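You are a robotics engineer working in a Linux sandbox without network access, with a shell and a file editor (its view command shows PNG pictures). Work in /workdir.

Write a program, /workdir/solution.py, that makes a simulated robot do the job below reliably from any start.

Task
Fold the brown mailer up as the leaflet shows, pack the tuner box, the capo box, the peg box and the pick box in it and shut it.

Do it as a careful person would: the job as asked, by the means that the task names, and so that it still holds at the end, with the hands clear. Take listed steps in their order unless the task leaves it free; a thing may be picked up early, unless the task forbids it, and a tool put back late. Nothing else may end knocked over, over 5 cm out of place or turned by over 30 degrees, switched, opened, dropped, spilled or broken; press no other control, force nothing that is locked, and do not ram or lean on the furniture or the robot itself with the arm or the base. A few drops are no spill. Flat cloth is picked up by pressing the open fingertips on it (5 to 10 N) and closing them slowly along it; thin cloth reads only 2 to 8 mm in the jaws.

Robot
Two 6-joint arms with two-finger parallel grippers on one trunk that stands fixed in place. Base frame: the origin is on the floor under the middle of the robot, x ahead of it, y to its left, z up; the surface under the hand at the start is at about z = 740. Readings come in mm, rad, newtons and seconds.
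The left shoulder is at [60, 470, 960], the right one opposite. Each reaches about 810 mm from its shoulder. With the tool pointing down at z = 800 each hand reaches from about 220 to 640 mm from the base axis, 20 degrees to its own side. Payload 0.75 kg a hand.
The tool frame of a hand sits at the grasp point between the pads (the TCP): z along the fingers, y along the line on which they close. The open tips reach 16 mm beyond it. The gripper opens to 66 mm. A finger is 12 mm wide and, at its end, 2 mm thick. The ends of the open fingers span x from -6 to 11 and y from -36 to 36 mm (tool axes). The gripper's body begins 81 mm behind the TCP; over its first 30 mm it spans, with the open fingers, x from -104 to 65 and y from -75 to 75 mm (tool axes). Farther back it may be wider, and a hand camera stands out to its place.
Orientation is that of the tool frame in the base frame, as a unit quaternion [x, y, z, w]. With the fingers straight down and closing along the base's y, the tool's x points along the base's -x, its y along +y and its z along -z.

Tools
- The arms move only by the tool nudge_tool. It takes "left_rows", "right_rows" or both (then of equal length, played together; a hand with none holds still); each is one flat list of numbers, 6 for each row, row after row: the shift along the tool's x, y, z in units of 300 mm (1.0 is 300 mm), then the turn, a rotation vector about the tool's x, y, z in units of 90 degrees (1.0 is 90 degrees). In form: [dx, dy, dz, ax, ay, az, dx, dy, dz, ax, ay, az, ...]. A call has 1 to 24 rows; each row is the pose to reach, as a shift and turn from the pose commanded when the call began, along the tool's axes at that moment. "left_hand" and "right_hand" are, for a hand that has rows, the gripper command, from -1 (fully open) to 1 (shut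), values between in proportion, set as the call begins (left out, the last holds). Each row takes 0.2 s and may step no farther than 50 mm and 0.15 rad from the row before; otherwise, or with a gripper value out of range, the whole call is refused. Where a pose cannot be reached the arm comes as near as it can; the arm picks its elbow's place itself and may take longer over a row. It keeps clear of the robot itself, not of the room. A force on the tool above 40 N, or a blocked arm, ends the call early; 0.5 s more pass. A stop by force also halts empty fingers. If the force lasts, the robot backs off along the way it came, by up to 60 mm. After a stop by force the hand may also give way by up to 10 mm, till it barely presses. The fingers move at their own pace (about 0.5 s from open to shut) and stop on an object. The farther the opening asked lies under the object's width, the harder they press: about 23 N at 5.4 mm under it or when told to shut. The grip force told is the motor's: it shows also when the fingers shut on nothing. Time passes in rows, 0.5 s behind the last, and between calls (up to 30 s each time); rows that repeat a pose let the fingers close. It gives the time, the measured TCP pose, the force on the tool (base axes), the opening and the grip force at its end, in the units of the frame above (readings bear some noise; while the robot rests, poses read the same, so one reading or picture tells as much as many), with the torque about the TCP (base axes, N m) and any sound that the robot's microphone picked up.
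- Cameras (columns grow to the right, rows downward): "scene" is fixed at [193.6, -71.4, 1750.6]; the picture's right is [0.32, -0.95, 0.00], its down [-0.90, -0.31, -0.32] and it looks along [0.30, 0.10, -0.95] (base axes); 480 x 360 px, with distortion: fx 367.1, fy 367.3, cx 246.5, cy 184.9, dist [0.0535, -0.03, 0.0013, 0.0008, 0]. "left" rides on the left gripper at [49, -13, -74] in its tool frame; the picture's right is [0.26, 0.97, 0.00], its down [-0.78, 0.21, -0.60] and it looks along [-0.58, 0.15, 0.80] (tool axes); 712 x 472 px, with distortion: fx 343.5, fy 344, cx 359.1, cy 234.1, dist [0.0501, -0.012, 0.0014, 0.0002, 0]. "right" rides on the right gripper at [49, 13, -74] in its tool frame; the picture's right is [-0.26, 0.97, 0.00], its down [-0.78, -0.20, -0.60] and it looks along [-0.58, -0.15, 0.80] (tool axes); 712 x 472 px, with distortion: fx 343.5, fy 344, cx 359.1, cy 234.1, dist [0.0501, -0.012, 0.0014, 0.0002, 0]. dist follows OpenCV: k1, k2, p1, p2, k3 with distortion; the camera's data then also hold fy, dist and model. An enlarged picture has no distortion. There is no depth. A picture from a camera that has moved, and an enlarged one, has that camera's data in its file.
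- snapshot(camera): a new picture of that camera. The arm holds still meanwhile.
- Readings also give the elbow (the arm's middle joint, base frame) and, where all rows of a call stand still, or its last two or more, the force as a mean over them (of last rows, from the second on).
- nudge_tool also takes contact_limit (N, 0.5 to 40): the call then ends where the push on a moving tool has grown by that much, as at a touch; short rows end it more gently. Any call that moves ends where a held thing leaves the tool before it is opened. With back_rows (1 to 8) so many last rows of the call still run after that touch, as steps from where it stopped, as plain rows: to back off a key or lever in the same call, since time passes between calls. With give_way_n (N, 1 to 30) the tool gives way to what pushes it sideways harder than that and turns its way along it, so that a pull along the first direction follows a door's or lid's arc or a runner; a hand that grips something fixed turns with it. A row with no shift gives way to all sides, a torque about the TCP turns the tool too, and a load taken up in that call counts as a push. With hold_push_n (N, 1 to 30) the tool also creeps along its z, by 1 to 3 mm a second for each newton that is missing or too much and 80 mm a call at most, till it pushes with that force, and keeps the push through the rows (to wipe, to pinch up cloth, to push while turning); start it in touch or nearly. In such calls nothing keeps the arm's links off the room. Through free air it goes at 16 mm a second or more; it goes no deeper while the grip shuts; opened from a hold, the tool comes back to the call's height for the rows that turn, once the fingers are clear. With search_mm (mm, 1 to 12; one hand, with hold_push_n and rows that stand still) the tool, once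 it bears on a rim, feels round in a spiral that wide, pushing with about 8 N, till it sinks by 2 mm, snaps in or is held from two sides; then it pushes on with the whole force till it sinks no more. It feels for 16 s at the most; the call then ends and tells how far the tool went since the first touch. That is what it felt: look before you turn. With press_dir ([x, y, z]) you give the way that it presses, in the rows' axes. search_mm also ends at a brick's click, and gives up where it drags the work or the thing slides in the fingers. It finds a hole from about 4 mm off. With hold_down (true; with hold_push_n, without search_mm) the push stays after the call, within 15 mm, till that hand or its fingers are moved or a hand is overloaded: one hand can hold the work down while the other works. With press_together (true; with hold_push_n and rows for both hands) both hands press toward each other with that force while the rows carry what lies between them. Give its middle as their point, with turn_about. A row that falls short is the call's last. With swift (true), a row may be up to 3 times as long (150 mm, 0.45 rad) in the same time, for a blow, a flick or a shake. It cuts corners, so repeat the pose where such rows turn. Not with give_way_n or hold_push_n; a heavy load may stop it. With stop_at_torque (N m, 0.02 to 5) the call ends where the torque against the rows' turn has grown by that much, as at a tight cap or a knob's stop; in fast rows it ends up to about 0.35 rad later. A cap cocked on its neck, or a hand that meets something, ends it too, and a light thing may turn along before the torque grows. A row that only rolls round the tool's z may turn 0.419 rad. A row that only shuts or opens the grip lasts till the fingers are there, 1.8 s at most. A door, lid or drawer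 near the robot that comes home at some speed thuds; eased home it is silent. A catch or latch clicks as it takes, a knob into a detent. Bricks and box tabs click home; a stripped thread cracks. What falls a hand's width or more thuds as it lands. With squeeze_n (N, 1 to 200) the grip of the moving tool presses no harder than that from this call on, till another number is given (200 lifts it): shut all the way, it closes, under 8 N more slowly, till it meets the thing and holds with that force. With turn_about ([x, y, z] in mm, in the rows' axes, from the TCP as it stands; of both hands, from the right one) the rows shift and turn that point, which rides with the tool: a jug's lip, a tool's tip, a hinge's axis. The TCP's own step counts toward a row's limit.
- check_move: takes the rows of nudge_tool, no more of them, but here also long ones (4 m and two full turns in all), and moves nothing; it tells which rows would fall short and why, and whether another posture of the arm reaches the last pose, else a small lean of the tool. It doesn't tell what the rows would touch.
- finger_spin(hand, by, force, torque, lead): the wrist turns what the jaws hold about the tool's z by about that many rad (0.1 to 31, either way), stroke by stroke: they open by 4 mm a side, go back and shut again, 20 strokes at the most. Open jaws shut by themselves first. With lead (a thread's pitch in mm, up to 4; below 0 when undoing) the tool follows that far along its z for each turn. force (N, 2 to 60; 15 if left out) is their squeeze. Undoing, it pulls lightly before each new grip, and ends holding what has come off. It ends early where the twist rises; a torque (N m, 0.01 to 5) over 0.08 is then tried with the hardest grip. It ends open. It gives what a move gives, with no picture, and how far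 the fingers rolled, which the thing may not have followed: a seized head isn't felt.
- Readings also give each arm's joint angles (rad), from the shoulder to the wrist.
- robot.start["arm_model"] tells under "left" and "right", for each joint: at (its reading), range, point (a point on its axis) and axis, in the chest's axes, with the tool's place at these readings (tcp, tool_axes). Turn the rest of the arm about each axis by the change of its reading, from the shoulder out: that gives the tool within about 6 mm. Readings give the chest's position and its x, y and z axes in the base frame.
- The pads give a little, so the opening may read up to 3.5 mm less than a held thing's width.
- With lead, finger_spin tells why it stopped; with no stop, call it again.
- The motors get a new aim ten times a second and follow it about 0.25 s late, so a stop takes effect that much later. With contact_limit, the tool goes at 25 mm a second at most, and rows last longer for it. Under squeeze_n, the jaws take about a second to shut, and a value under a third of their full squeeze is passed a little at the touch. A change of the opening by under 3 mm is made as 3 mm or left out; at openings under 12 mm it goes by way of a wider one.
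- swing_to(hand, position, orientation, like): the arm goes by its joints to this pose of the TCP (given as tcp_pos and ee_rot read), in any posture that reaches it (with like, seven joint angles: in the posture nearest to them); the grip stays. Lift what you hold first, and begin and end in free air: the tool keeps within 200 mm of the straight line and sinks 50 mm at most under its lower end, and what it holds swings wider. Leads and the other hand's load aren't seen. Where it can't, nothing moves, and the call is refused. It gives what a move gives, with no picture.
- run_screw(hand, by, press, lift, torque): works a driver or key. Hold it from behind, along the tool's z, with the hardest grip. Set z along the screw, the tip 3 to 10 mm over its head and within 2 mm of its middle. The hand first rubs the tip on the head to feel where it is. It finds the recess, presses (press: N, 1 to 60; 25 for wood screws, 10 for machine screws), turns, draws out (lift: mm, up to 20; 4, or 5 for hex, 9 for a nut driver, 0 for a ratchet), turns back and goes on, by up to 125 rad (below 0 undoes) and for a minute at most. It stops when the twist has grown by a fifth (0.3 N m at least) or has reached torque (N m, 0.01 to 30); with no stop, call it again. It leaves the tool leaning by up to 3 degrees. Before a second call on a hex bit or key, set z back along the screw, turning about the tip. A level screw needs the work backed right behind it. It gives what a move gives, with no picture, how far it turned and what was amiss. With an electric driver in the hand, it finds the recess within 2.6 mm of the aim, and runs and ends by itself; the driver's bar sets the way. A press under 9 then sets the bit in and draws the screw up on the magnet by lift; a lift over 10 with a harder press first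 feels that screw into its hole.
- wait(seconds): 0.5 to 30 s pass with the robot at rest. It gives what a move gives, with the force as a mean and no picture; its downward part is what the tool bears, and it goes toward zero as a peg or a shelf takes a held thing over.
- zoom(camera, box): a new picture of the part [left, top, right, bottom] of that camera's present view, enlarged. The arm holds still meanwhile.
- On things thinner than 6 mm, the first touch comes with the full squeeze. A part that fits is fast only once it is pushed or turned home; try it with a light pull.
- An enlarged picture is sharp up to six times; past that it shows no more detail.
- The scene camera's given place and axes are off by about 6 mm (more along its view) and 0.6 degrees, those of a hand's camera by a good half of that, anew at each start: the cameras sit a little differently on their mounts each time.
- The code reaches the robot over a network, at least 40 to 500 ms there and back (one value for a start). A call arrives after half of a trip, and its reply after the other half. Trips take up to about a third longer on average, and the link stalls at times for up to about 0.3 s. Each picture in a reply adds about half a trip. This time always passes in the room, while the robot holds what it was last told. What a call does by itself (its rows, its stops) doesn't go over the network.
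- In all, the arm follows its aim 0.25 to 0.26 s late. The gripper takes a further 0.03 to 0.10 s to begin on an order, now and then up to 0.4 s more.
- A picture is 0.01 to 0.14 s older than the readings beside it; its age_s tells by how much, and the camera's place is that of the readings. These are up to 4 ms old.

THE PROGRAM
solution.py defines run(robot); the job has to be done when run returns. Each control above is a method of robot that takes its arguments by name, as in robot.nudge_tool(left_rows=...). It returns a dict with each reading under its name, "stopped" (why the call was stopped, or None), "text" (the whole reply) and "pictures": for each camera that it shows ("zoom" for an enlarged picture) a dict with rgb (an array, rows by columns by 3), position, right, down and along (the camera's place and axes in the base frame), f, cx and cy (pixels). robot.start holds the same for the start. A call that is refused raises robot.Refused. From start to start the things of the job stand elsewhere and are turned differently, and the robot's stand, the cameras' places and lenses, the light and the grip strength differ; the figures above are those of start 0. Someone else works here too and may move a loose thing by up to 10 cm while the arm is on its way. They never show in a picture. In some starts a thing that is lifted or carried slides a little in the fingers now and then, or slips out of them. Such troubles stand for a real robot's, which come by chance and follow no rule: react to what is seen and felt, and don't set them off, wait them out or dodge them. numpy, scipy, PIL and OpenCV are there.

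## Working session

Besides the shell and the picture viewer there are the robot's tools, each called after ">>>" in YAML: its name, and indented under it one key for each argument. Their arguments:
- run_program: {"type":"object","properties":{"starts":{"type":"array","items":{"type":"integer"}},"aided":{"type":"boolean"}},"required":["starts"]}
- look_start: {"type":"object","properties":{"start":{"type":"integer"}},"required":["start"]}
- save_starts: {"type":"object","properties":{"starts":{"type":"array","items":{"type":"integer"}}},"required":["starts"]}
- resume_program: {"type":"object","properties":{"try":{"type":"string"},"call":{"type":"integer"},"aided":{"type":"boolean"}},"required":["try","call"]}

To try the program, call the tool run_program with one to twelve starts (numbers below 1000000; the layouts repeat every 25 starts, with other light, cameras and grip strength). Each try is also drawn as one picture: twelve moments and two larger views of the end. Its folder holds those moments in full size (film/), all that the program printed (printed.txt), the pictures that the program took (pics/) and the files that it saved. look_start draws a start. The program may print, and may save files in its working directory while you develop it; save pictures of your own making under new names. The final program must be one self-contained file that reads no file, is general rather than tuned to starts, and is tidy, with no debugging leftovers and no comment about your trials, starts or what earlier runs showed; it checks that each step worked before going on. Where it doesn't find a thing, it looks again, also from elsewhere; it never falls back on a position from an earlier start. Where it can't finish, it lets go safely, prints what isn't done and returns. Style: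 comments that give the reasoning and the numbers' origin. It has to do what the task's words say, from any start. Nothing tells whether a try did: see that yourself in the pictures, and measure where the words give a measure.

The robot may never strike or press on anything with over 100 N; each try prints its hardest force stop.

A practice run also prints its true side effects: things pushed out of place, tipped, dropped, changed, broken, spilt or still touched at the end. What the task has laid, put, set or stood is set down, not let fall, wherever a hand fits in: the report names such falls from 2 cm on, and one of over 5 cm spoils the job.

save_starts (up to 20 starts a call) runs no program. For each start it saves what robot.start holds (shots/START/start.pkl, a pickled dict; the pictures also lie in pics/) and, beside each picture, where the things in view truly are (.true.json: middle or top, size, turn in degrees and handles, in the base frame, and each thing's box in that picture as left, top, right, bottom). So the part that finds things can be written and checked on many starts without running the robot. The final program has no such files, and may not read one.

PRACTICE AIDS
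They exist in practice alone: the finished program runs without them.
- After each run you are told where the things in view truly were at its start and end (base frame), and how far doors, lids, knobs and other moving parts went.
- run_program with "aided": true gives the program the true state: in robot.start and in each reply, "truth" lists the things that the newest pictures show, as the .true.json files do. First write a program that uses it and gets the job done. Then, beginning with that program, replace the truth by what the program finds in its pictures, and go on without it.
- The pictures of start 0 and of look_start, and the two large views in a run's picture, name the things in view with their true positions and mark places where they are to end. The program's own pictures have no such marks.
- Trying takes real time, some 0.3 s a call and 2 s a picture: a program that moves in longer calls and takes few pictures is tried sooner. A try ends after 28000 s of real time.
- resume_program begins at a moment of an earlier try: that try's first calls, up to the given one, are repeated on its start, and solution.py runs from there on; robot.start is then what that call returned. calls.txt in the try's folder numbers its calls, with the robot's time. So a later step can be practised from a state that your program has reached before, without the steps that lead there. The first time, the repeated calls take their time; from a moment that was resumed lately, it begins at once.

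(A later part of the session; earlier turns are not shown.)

View /workdir/w/a.png

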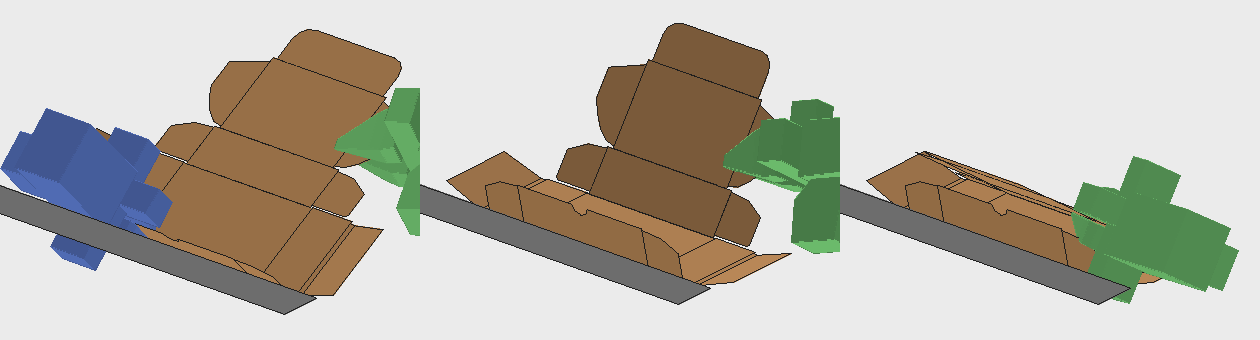

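```bash
cd /workdir; ls; ls w w/src; wc -l w/src/*.py w/*.py; cat solution.py
```

```text
pics
runs
shots
solution.py
start0
w
w:
__pycache__
a.png
b.png
base.py
cache
col.py
dev.py
dv.py
fits.pkl
flat.py
kin.py
m0.png
m1.png
m2.png
mo.py
model.py
mont.py
rig.py
src
t1.py
t2.py
top.py

w/src:
__pycache__
a_geom.py
b_arm.py
c_model.py
d_see.py
e_look.py
f_fold.py
   65 w/src/a_geom.py
  226 w/src/b_arm.py
   87 w/src/c_model.py
  213 w/src/d_see.py
  140 w/src/e_look.py
  123 w/src/f_fold.py
   41 w/base.py
  119 w/col.py
   45 w/dev.py
   84 w/dv.py
   68 w/flat.py
   31 w/kin.py
   14 w/mo.py
   49 w/model.py
   13 w/mont.py
  116 w/rig.py
   27 w/t1.py
   29 w/t2.py
   26 w/top.py
 1516 total
import sys
sys.path.insert(0,'/workdir/w')
from col import *
def run(robot):
    g=Folder(Spy(robot)); g.park(); g.calibrate(); mark(g,'cal')
    for k in range(3):
        g.slide(dict(x=345,y=0,yaw=0)); g.park(); seen(g,x=10,y=10)
        if abs(g.mailer['x']-345)<5 and abs(g.mailer['y'])<8 and abs(g.mailer['yaw'])<3: break
    mark(g,'flat')
    for s in HAND:
        print(g.raise_panel(s,(0,INNER_V),V,EDGE_V-INNER_V,stages=1)); g.lift_off(s,70); g.park(); g.mailer['inner'+TAG[s]]=18; seen(g,**{'inner'+TAG[s]:15})
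    mark(g,'inner')
    s=LEFT
    if not g.raise_panel(s,(-WALL_U,60),-U,56.5): return
    at=g.tip_at(s); c=(at[0],at[1]); r=at[2]-HINGE_Z+3
    g.move({s:[g.fork_pose(s,c,-U,b,r,8) for b in (95,105,115,125,132,138)]}); g.note(s,'fork')
    mark(g,'forked',c=c,r=r)
    g.robot.wait(seconds=30); g.grip({s:SHUT}); g.note(s,'waited')
    g.move({s:[g.fork_pose(s,c,-U,b,r,2) for b in (125,110,95,85)]}); g.note(s,'back')
    g.grip({s:20}); g.note(s,'open')
    g.lift_off(s,80); g.park(); g.mailer['front']=80; seen(g,front=20)
```

```bash
cd /workdir/w; cat src/a_geom.py src/b_arm.py
```

```text
from collections import namedtuple

import numpy as np
import cv2
from scipy.ndimage import map_coordinates
from scipy.optimize import least_squares
from scipy.spatial.transform import Rotation

# --------------------------------------------------------------------------
# Small geometry helpers. Lengths are in mm throughout.
# --------------------------------------------------------------------------
TABLE = 740.0                          # height of the table top, from the task
UP = np.array([0.0, 0.0, 1.0])
MIRROR = np.diag([1.0, -1.0, 1.0])
LEFT, RIGHT = 1, -1                    # a side is the sign of y
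HAND = {LEFT: 'left', RIGHT: 'right'}


class Trouble(Exception):
    """A step could not be done; the text says which."""


def sin(deg):
    return np.sin(np.radians(deg))


def cos(deg):
    return np.cos(np.radians(deg))


def unit(v):
    v = np.asarray(v, float)
    return v / np.linalg.norm(v)


def rot(v):
    """Rotation matrix of a rotation vector."""
    return cv2.Rodrigues(np.asarray(v, float))[0]


def rotvec(R):
    return Rotation.from_matrix(R).as_rotvec()


def rot_y(a):
    c, s = np.cos(a), np.sin(a)
    return np.array([[c, 0, s], [0, 1, 0], [-s, 0, c]])


def rot_z(a):
    c, s = np.cos(a), np.sin(a)
    return np.array([[c, -s, 0], [s, c, 0], [0, 0, 1]])


def wrap(a):
    return (a + np.pi) % (2 * np.pi) - np.pi


def frame(z, y):
    """Tool axes with the fingers along z, closing as nearly along y as can be."""
    z = unit(z)
    y = unit(y - z * np.dot(y, z))
    return np.column_stack([np.cross(y, z), y, z])


from a_geom import *
# --------------------------------------------------------------------------
# Kinematics. Link lengths and ranges are those of robot.start["arm_model"];
# its third joint never moves and is left out.
# --------------------------------------------------------------------------
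LOW = np.array([-3.054, -1.815, 0.035, -3.054, -1.832, -3.054])
HIGH = np.array([3.054, 1.222, 3.107, 3.054, 2.199, 3.054])
WRIST_DOWN = np.array([0, 0, 0, 0, 1.5, 0])      # picks the unflipped wrist
DOWN = frame(-UP, [0, 1, 0])

# A joint stops short of its aim by its friction (rad), and sags by its load
# (rad per mm of lever). Both are added to every command, which brings the
# fingertips from about 8 mm to about 1.5 mm of the wanted path.
FRICTION = np.array([2.7, 11.5, 6.5, 2.5, 2.5, 2.5]) * 1e-3
SAG = np.array([0, 38, 24, 25, 25, 0]) * 1e-6
# Stiffness of the joints (N mm per rad), from the force read against their lag.
STIFFNESS = np.array([65, 200, 190, 15, 45, 10]) * 1e3
NO_PUSH = np.zeros(3)


def shoulder(side):
    return np.array([60.0, 470.0 * side, 960.0])


def chain(side, q):
    """Points on the joint axes, the axes, and the pose of the TCP."""
    s, top = -side, shoulder(side)
    waist = rot_z(s * q[0])
    upper = waist @ rot_y(q[1])
    fore = upper @ rot_y(q[2])
    rolled = fore @ rot_z(s * q[3])
    tool = rolled @ rot_y(q[4]) @ rot_z(s * q[5])
    elbow = top + upper @ [60, 0, 300]
    wrist = elbow + 300 * fore[:, 2]
    points = np.array([top, top, elbow, elbow, wrist, wrist])
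    axes = np.array([s * UP, waist[:, 1], waist[:, 1], s * fore[:, 2], rolled[:, 1], s * tool[:, 2]])
    return points, axes, wrist + 200 * tool[:, 2], tool


def forward(side, q):
    return chain(side, q)[2:]


def postures(side, p, R):
    """Both wrist postures that give the pose, with the elbow up."""
    s, w = -side, p - 200 * R[:, 2] - shoulder(side)
    upper, bend = np.hypot(60, 300), np.arctan2(60, 300)
    c = (w @ w - upper ** 2 - 300 ** 2) / (600 * upper)
    if abs(c) > 1:
        return []
    e = np.arccos(c)
    q0 = np.arctan2(w[1], w[0])
    q1 = np.arctan2(np.hypot(w[0], w[1]), w[2]) - np.arctan2(300 * np.sin(e), upper + 300 * c) - bend
    M = (rot_z(q0) @ rot_y(q1 + e + bend)).T @ R
    q3, q4, q5 = np.arctan2(M[1, 2], M[0, 2]), np.arccos(np.clip(M[2, 2], -1, 1)), np.arctan2(M[2, 1], -M[2, 0])
    return [np.array([s * q0, q1, e + bend, s * q3, q4, s * q5]),
            np.array([s * q0, q1, e + bend, wrap(s * q3 + np.pi), -q4, wrap(s * q5 + np.pi)])]


def lead(side, q, push=NO_PUSH):
    """How far the command has to lead the joints to bear the arm's weight and push (N) with the fingertips."""
    points, axes, tcp, tool = chain(side, q)
    load = np.array([tcp, points[4], tcp, tcp, tcp, tcp])
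    return (SAG * np.cross(axes, load - points)[:, 2]
            + np.cross(axes, tcp + 16 * tool[:, 2] - points) @ push / STIFFNESS)


# What calibration finds for an arm, and how large each part may be: joint zeros
# (rad), the shoulder's place (mm) and lean (rad), the camera's place and turn.
ERROR_SPREAD = np.array([0.02, 0.01, 0.015, 0.05, 0.04, 0.05, 3, 3, 3, 0.007, 0.007,
                         3, 3, 3, 0.005, 0.005, 0.005])


Pose = namedtuple('Pose', 'p R push', defaults=[NO_PUSH])


class Arm:
    """One arm: its readings, its last command and its calibration."""

    def __init__(self, side, start):
        self.side, self.name = side, HAND[side]
        self.errors = np.zeros(len(ERROR_SPREAD))
        self.read(start)
        self.wanted = self.q.copy()             # what the joints should read
        self.push = NO_PUSH
        self.command = self.q + lead(side, self.q)
        self.in_step = False                    # is `command` known exactly?
        picture = start['pictures'][self.name]
        p, R = forward(side, self.q)
        view = np.column_stack([picture['right'], picture['down'], picture['along']])
        self.mount = R.T @ (picture['position'] - p), Rotation.from_matrix(R.T @ view).as_matrix()

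    def read(self, reply):
        """Take the readings; the TCP reading refines the rounded joint angles."""
        q = np.delete(np.array(reply[self.name + '_joint angles']), 2)
        p = np.array(reply[self.name + '_tcp_pos'])
        R = Rotation.from_quat(reply[self.name + '_ee_rot']).as_matrix()
        points, axes, tcp, tool = chain(self.side, q)
        J = np.vstack([np.cross(axes, tcp - points).T, 100 * axes.T, 30 * np.eye(6)])
        miss = np.r_[p - tcp, 100 * rotvec(R @ tool.T), np.zeros(6)]
        self.q = q + np.linalg.lstsq(J, miss, rcond=None)[0]
        self.width, self.squeeze = reply[self.name + '_width'], reply[self.name + '_grip_force']
        self.force = np.array(reply[self.name + '_wrist_force'])

    def pose(self, q=None, errors=None):
        """Where the TCP truly is at these joint readings (by default the present ones)."""
        errors = self.errors if errors is None else errors
        p, R = forward(self.side, (self.q if q is None else q) + errors[:6])
        lean, top = rot([*errors[9:11], 0]), shoulder(self.side)
        return lean @ (p - top) + top + errors[6:9], lean @ R

    def aim(self):
        """Where the TCP was last sent."""
        return Pose(*self.pose(self.wanted), self.push)

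    def joints_for(self, pose, near=WRIST_DOWN):
        """The joint readings at a true pose, or None if it is out of reach."""
        lean, top = rot([*self.errors[9:11], 0]).T, shoulder(self.side)
        found = postures(self.side, lean @ (pose[0] - top - self.errors[6:9]) + top, lean @ pose[1])
        found = [q - self.errors[:6] for q in found]
        found = [q for q in found if (q > LOW + 0.03).all() and (q < HIGH - 0.03).all()]
        return min(found, key=lambda q: np.abs(q - near).sum(), default=None)

    def need_joints(self, pose, near=WRIST_DOWN):
        q = self.joints_for(pose, near)
        if q is None:
            raise Trouble('the %s hand cannot reach %s' % (self.name, np.round(pose[0])))
        return q

    def camera(self, picture, q=None, errors=None):
        """The picture with its camera put where it truly was."""
        errors = self.errors if errors is None else errors
        p, R = self.pose(q, errors)
        view = R @ rot(errors[14:]) @ self.mount[1]
        return dict(picture, position=p + R @ (self.mount[0] + errors[11:14]),
                    right=view[:, 0], down=view[:, 1], along=view[:, 2])


class Arms:
    """Moves both arms along true paths. A `ways` maps a side to its poses."""

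    def __init__(self, robot):
        self.robot = robot
        self.arm = {side: Arm(side, robot.start) for side in HAND}

    def take(self, reply):
        for arm in self.arm.values():
            arm.read(reply)
        return reply

    def play(self, paths, jaws=None, **options):
        """Run paths of (joints, push), one entry a row. Returns why it stopped, or None."""
        count = max(len(path) for path in paths.values())
        plans = {}
        for side, path in paths.items():
            path = [(self.arm[side].wanted, self.arm[side].push), *path, *[path[-1]] * (count + 2 - len(path))]
            aims = np.array([q + lead(side, q, push) for q, push in path])
            way = np.clip(np.diff(aims, axis=0) / 3e-4, -1, 1)
            way[-2] = way[-3]                   # push till the joints are there, then relax
            plans[side] = [(*step, aim + FRICTION * w) for step, aim, w in zip(path[1:], aims[1:], way)]
        for side, width in (jaws or {}).items():
            options[HAND[side] + '_hand'] = float(np.clip(1 - width / 33, -1, 1))
        for part in np.array_split(np.arange(count + 2), (count + 25) // 24):
            for side, plan in plans.items():
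                arm = self.arm[side]
                p0, R0 = forward(side, arm.command)
                poses = [forward(side, plan[i][2]) for i in part]
                rows = [np.r_[R0.T @ (p - p0) / 300, rotvec(R0.T @ R) / (np.pi / 2)] for p, R in poses]
                options[arm.name + '_rows'] = np.concatenate(rows).tolist()
                arm.wanted, arm.push, arm.command = plan[part[-1]]
            reply = self.take(self.robot.nudge_tool(**options))
            if reply['stopped']:
                for arm in self.arm.values():   # a stop sets both commands to the measured poses
                    arm.wanted, arm.push, arm.in_step = arm.q, NO_PUSH, False
                    arm.command = arm.q + lead(side, arm.q)
                return reply['stopped']
        return None

    def move(self, ways, step=10.0, turn=0.07, **options):
        """Go straight through the poses, `step` mm and `turn` rad a row at most."""
        now = {side: self.arm[side].aim() for side in ways}
        paths = {side: [(self.arm[side].wanted, self.arm[side].push)] for side in ways}
        for k in range(max(len(way) for way in ways.values())):
            goal = {side: Pose(*way[min(k, len(way) - 1)]) for side, way in ways.items()}
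            spins = {side: rotvec(now[side].R.T @ goal[side].R) for side in ways}
            n = 1 + int(max(max(np.linalg.norm(goal[side].p - now[side].p) / step, np.linalg.norm(spins[side]) / turn,
                                np.linalg.norm(goal[side].push - now[side].push) / 6) for side in ways))
            for side, path in paths.items():
                (p, R, push), end = now[side], goal[side]
                for t in np.arange(1, n + 1) / n:
                    pose = p + t * (end.p - p), R @ rot(t * spins[side])
                    path.append((self.arm[side].need_joints(pose, path[-1][0]), push + t * (end.push - push)))
            now = goal
        return self.play({side: path[1:] for side, path in paths.items()}, **options)

    def swing(self, goals, **options):
        """Go to poses in free air by turning all joints evenly."""
        turns = {side: self.arm[side].need_joints(pose) - self.arm[side].wanted for side, pose in goals.items()}
        for n in range(1, 200):
            paths = {side: self.arm[side].wanted + np.outer(np.arange(n + 1) / n, d) for side, d in turns.items()}
            lines = [[forward(side, q) for q in path] for side, path in paths.items()]
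            # A row may step 50 mm and 0.15 rad; the rest is left for the friction term.
            if all(np.linalg.norm(a[0] - b[0]) < 32 and np.linalg.norm(rotvec(a[1].T @ b[1])) < 0.11
                   for line in lines for a, b in zip(line, line[1:])):
                break
        return self.play({side: [(q, NO_PUSH) for q in path[1:]] for side, path in paths.items()}, **options)

    def grip(self, jaws, **options):
        """Set the openings (mm) and give the fingers time to get there."""
        return self.play({side: [(self.arm[side].wanted, self.arm[side].push)] * 3 for side in jaws}, jaws, **options)

    def park(self, *sides):
        """Take the hands up and out of the scene camera's view of the work."""
        goals = {side: (np.array([290.0, 390.0 * side, 1010.0]), DOWN) for side in sides or HAND}
        self.swing(goals)
        for side in goals:
            arm = self.arm[side]
            if not arm.in_step:
                # Rows count from the last command, which is not reported; swing_to sets it.
                p, R = forward(side, arm.command)
                self.take(self.robot.swing_to(hand=arm.name, position=p.tolist(),
                                              orientation=Rotation.from_matrix(R).as_quat().tolist(),
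                                              like=np.insert(arm.command, 2, 0).tolist()))
                arm.in_step = True
```

```bash
cd /workdir/w; cat src/c_model.py src/d_see.py
```

```text
from b_arm import *
# --------------------------------------------------------------------------
# The mailer. Its own axes: origin in the middle of the floor panel, u toward
# the lid, v to the left, z up from the table. The outlines were measured on
# pictures of the flat blank. A fold angle is 0 when flat, 90 when made.
# --------------------------------------------------------------------------
CARD = 3.0                     # thickness
HINGE_Z = CARD / 2             # creases lie in the card's middle plane
WALL_U = 55.5                  # creases of the front and back wall
EAR_V, OUTER_V, TOP_V, INNER_V, EDGE_V = 90.0, 93.3, 150.4, 157.0, 211.3
LID_U, FLAP_U, WING_V = 112.3, 218.5, 82.1
TAG = {LEFT: 'L', RIGHT: 'R'}


def make_panels():
    """name -> (parent, point on the crease, crease axis, flat outline)."""
    def flip(points, su, sv):
        return [(su * u, sv * v) for u, v in points]

    def strip(u0, u1, v0, v1):
        return [(-u0, v0), (u0, v0), (u1, v1), (-u1, v1)]

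    notch = [(-112 + 11 * sin(a), 11 * cos(a)) for a in range(0, 181, 45)]
    flap = [(FLAP_U, 76.8), (249.5, 76.8), (259.5, 74.1), (266.8, 66.8), (269.5, 56.8)]
    ear = [(58.8, EAR_V), (58.8, 137), (62, 140.2), (94.5, 140.2), (108, 116), (110.5, EAR_V)]
    wing = [(114.8, WING_V), (118, 95), (128, 108), (143, 120), (160, 129.2), (196, 129.2), (212.5, WING_V)]
    panels = {
        'floor': (None, None, None, strip(WALL_U, WALL_U, -OUTER_V, OUTER_V)),
        'front': ('floor', (-WALL_U, 0), (0, 1),
                  [(-WALL_U, -EAR_V), (-WALL_U, EAR_V), (-112, EAR_V)] + notch + [(-112, -EAR_V)]),
        'back': ('floor', (WALL_U, 0), (0, -1), [(WALL_U, -EAR_V), (WALL_U, EAR_V), (LID_U, EAR_V), (LID_U, -EAR_V)]),
        'lid': ('back', (LID_U, 0), (0, -1), [(LID_U, -WING_V), (LID_U, WING_V), (FLAP_U, WING_V), (FLAP_U, -WING_V)]),
        'flap': ('lid', (FLAP_U, 0), (0, -1), flap + flip(flap[::-1], 1, -1)),
    }
    for s, t in TAG.items():
        panels['backear' + t] = ('back', (0, EAR_V * s), (s, 0), flip(ear, 1, s))
        panels['frontear' + t] = ('front', (0, EAR_V * s), (s, 0), flip(ear, -1, s))
        panels['outer' + t] = ('floor', (0, OUTER_V * s), (s, 0), strip(56.5, 56.5, OUTER_V * s, TOP_V * s))
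        panels['top' + t] = ('outer' + t, (0, TOP_V * s), (s, 0), strip(53, 52.6, TOP_V * s, INNER_V * s))
        panels['inner' + t] = ('top' + t, (0, INNER_V * s), (s, 0), strip(52.6, 49.6, INNER_V * s, EDGE_V * s))
        panels['wing' + t] = ('lid', (0, WING_V * s), (s, 0), flip(wing, 1, s))
    return panels


PANELS = make_panels()


class Mailer(dict):
    """The mailer's state: x, y (mm) and yaw (degrees) of its floor, how far the floor is
    tipped up about its front crease, and every fold angle."""

    def __missing__(self, name):
        return 0.0

    def but(self, **changes):
        return Mailer(self, **changes)

    def axes(self):
        return rot_z(np.radians(self['yaw'])) @ rot_y(-np.radians(self['tipped']))

    def point(self, uvz):
        front = np.array([self['x'] - WALL_U * cos(self['yaw']), self['y'] - WALL_U * sin(self['yaw']), TABLE])
        return (np.asarray(uvz, float) + [WALL_U, 0, 0]) @ self.axes().T + front

    def local(self, p):
        return (p - self.point([0, 0, 0])) @ self.axes()

    def placed(self):
        """name -> (R, t) that take flat coordinates, z from the middle plane, to the room."""
        out = {'floor': (self.axes(), self.point([0, 0, HINGE_Z]))}
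        for name, (parent, at, axis, _) in PANELS.items():
            if parent:
                R, t = out[parent]
                fold, at = rot(np.radians(self[name]) * np.array([*axis, 0.0])), np.array([*at, 0.0])
                out[name] = R @ fold, t + R @ (at - fold @ at)
        return out

    def tcp(self, side, uvz, R, tip, push=NO_PUSH):
        """The TCP pose that puts the tool point `tip` at uvz.

        All is given as for the left hand, and mirrored for the right one."""
        p = np.asarray(uvz, float) - R @ tip
        if side == RIGHT:
            p, R, push = MIRROR @ p, MIRROR @ R @ MIRROR, MIRROR @ push
        return Pose(self.point(p), self.axes() @ R, self.axes() @ push)


from c_model import *
# --------------------------------------------------------------------------
# Seeing the mailer. Its faces are brown; the table is grey and its cut edges
# are nearly black, so red minus blue drops to nothing along its outline.
# --------------------------------------------------------------------------


def project(camera, points):
    d = np.asarray(points, float) - camera['position']
    z = np.maximum(d @ camera['along'], 1.0)
    x, y = d @ camera['right'] / z, d @ camera['down'] / z
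    if camera.get('dist') is not None:
        k1, k2, p1, p2, k3 = camera['dist']
        r2 = np.minimum(x * x + y * y, 3.0)
        g = 1 + k1 * r2 + k2 * r2 ** 2 + k3 * r2 ** 3
        x, y = (x * g + 2 * p1 * x * y + p2 * (r2 + 2 * x * x),
                y * g + p1 * (r2 + 2 * y * y) + 2 * p2 * x * y)
    return np.stack([camera['f'] * x + camera['cx'], camera.get('fy', camera['f']) * y + camera['cy']], -1)


def view_axes(camera):
    return np.column_stack([camera['right'], camera['down'], camera['along']])


def shifted(camera, by):
    """The camera moved by by[:3] (mm) and turned by by[3:] (rad)."""
    view = rot(by[3:]) @ view_axes(camera)
    return dict(camera, position=camera['position'] + by[:3], right=view[:, 0], down=view[:, 1], along=view[:, 2])


def sample(image, pixels, outside=0.0):
    return map_coordinates(image, [pixels[..., 1], pixels[..., 0]], order=1, cval=outside)


def table_colour(rgb):
    """The table is the commonest of the bright things that are least brown."""
    f = cv2.GaussianBlur(rgb.astype(np.float32), (0, 0), 1.5)
    grey, warmth = f.mean(2), np.log((f[..., 0] + 4) / (f[..., 2] + 4))
    bright = grey > 0.6 * np.percentile(grey, 90)
    return np.median(f[bright & (warmth < np.percentile(warmth[bright], 10) + 0.1)], 0)


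class Sight:
    """A picture with its true camera, its colours taken relative to the table's."""

    def __init__(self, camera, white=None):
        self.camera = camera
        white = table_colour(camera['rgb']) if white is None else white
        self.colour = cv2.GaussianBlur(camera['rgb'].astype(np.float32), (0, 0), 0.7) / white.astype(np.float32)
        self.brown = self.colour[..., 0] - self.colour[..., 2]
        # The arms are the only broad dark grey things; what they hide counts neither way.
        dark = (self.colour.mean(2) < 0.42) & (self.brown < 0.05)
        arms = cv2.morphologyEx(dark.astype(np.uint8), cv2.MORPH_OPEN, np.ones((9, 9), np.uint8))
        self.brown[cv2.dilate(arms, np.ones((7, 7), np.uint8)) > 0] = np.nan


def make_marks(spacing=4.0):
    """Points along all panel borders: panel number, flat place, outward normal."""
    marks, fences = [], []
    for number, (_, _, _, outline) in enumerate(PANELS.values()):
        outline = np.array(outline, np.float32)
        if cv2.contourArea(outline, True) < 0:
            outline = outline[::-1]
        for a, b in zip(outline, np.roll(outline, -1, 0)):
            length = np.linalg.norm(b - a)
            t, n = (b - a) / length, int((length - 3) / spacing)
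            marks += [(number, *(a + t * (1.5 + (k + 0.5) / n * (length - 3))), 0, t[1], -t[0], 0) for k in range(n)]
        hull = cv2.convexHull(outline)[:, 0].astype(float)
        sides = np.roll(hull, -1, 0) - hull
        normals = sides[:, ::-1] * [1, -1] / np.linalg.norm(sides, axis=1)[:, None]
        fences.append((normals, (normals * hull).sum(1)))
    marks = np.array(marks, float)
    return marks[:, 0].astype(int), marks[:, 1:4], marks[:, 4:7], fences


MARK_PANEL, MARK_AT, MARK_OUT, FENCES = make_marks()


def panel_poses(mailer):
    placed = mailer.placed().values()
    return np.array([R for R, _ in placed]), np.array([t for _, t in placed])


def first_hit(poses, eye, targets):
    """For rays from the eye: how far along (1 is the target) a card face is met, and whose."""
    nearest, whose = np.full(len(targets), np.inf), np.full(len(targets), -1)
    for number, (R, t, (normals, limits)) in enumerate(zip(*poses, FENCES)):
        start, ray = (eye - t) @ R, (targets - eye) @ R
        far = (np.sign(start[2]) * CARD / 2 - start[2]) / (ray[:, 2] + 1e-12)
        hit = (far > 0) & (far < nearest) & ((start[:2] + far[:, None] * ray[:, :2]) @ normals.T < limits).all(1)
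        nearest[hit], whose[hit] = far[hit], number
    return nearest, whose


class Border:
    """The marks at which a camera sees a brown face end, for one state of the mailer."""

    def __init__(self, mailer, camera):
        poses = panel_poses(mailer)
        R, t = poses[0][MARK_PANEL], poses[1][MARK_PANEL]
        eye, normal = camera['position'], R[:, :, 2]
        flat = MARK_AT + np.outer(np.sign(((eye - t) * normal).sum(1)), UP) * CARD / 2
        at, out = np.einsum('nij,nj->ni', R, flat) + t, np.einsum('nij,nj->ni', R, MARK_OUT)
        distance = np.linalg.norm(at - eye, axis=1)
        ray, pixel = (at - eye) / distance[:, None], distance / camera['f']
        across = np.cross(np.cross(normal, out), ray)
        across /= np.linalg.norm(across, axis=1)[:, None]
        across *= np.sign((across * out).sum(1))[:, None]
        step = across * pixel[:, None]
        seen = (first_hit(poses, eye, at - 0.5 * step)[1] == MARK_PANEL) & (first_hit(poses, eye, at - 3 * step)[1] >= 0)
        # Just outside there has to be no other face, or else the panel's own dark cut edge.
        band = -CARD * np.sign(flat[:, 2]) * (normal * across).sum(1) / pixel
        beyond = np.minimum(first_hit(poses, eye, at + step)[0], first_hit(poses, eye, at + 3 * step)[0])
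        keep = seen & (np.isinf(beyond) | (band > 1.8) & ((beyond - 1) * distance > 6))
        self.panel, self.flat, self.at = MARK_PANEL[keep], flat[keep], at[keep]
        self.pixels = project(camera, self.at)
        self.normals = project(camera, self.at + step[keep]) - self.pixels
        along = project(camera, self.at + np.cross(normal, out)[keep]) - self.pixels
        along /= np.linalg.norm(along, axis=1)[:, None]
        self.normals -= along * (self.normals * along).sum(1)[:, None]
        self.normals /= np.linalg.norm(self.normals, axis=1)[:, None]

    def points(self, mailer):
        R, t = panel_poses(mailer)
        return np.einsum('nij,nj->ni', R[self.panel], self.flat) + t[self.panel]

    def match(self, sight, reach):
        """Search `reach` pixels either way. Returns the pixels found, which were, and which were in view."""
        steps = np.arange(-reach - 2, reach + 2.01, 0.5)
        brown = sample(sight.brown, self.pixels[:, None] + steps[None, :, None] * self.normals[:, None], np.nan)
        inner, outer = brown[:, :-8], np.minimum(brown[:, 8:], brown[:, 6:-2])
        drop = np.nan_to_num(brown[:, 2:-6] - brown[:, 6:-2])
        score = drop * ((outer < 0.55 * inner) & (inner > 0.05)) * (1 - 0.3 * (steps[4:-4] / reach) ** 2)
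        rows, best = np.arange(len(score)), score.argmax(1)
        k = np.clip(best, 1, score.shape[1] - 2)
        a, b, c = drop[rows, k - 1], drop[rows, k], drop[rows, k + 1]
        offset = steps[4 + k] + 0.5 * np.clip((a - c) / (2 * (a - 2 * b + c) - 1e-9), -1, 1)
        found = (k == best) & (score[rows, k] > 0.025)
        return self.pixels + offset[:, None] * self.normals, found, np.isfinite(brown[:, len(steps) // 2])


def robust_step(misses, x, spread, scale):
    """One Gauss-Newton step on pixel misses, with a prior of the given spread round 0."""
    e = misses(x)
    J = np.column_stack([(misses(x + d) - e) / d.sum() for d in np.diag(spread * 0.01)])
    weights = 1 / (1 + (e / scale) ** 2)
    H = J.T @ (J * weights[:, None]) + np.diag(spread ** -2.0)
    return x - np.linalg.solve(H, J.T @ (weights * e) + x / spread ** 2), H


def locate_camera(sight, mailer):
    """Where a camera stood, from its view of the flat blank: (camera, information matrix) or None."""
    told = sight.camera
    # An arm's pose is off by up to 6 degrees: first try picture shifts and rolls that large.
    mask = cv2.GaussianBlur(np.nan_to_num(np.clip(sight.brown / 0.2, 0, 1) * 2 - 1), (0, 0), 3)
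    shifts = np.mgrid[-60:61:6, -60:61:6].reshape(2, -1).T
    best, x = -np.inf, np.zeros(6)
    for roll in np.radians(np.arange(-8, 9, 2)):
        border = Border(mailer, shifted(told, np.r_[0, 0, 0, roll * told['along']]))
        at = border.pixels + shifts[:, None]
        score = (sample(mask, at - 5 * border.normals) - sample(mask, at + 5 * border.normals)).sum(1)
        if score.max() > best:
            best, (du, dv) = score.max(), 0.85 * shifts[score.argmax()] / told['f']
            x[3:] = roll * told['along'] + dv * told['right'] - du * told['down']
    for reach in (20, 12, 8, 5, 4, 3):
        border = Border(mailer, shifted(told, x))
        pixels, found, in_view = border.match(sight, reach)
        if found.sum() < 60:
            return None

        def misses(by):
            return ((project(shifted(told, by), border.at) - pixels) * border.normals).sum(1)[found]

        for _ in range(3):
            x, H = robust_step(misses, x, np.array([15, 15, 15, 0.1, 0.1, 0.1]), max(0.7, reach / 6))
    if (np.abs(misses(x)) < 1).sum() < 0.7 * in_view.sum():
        return None
    return shifted(told, x), H


def refine(sights, mailer, spread, reaches=(8, 5, 3, 3)):
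    """Fit the named parts of the state; `spread` tells how far each may be off."""
    names, x = list(spread), np.zeros(len(spread))

    def state(by):
        return mailer.but(**{name: mailer[name] + d for name, d in zip(names, by)})

    for reach in reaches:
        borders = [Border(state(x), sight.camera) for sight in sights]
        matches = [border.match(sight, reach) for border, sight in zip(borders, sights)]

        def misses(by):
            return np.concatenate([((project(s.camera, b.points(state(by))) - m[0]) * b.normals).sum(1)[m[1]]
                                   for s, b, m in zip(sights, borders, matches)])

        for _ in range(2):
            x, _ = robust_step(misses, x, np.array(list(spread.values()), float), max(0.7, reach / 5))
    return state(x)


def agreement(sights, mailer, names=PANELS):
    """How many border marks of these panels are in view, and the share of them that is seen in place."""
    numbers = [list(PANELS).index(name) for name in names]
    hits = total = 0
    for sight in sights:
        border = Border(mailer, sight.camera)
        pixels, found, in_view = border.match(sight, 3)
        mine = np.isin(border.panel, numbers) & in_view
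        hits += (mine & found & (np.linalg.norm(pixels - border.pixels, axis=1) < 1.5)).sum()
        total += mine.sum()
    return total, hits / max(total, 1)
```

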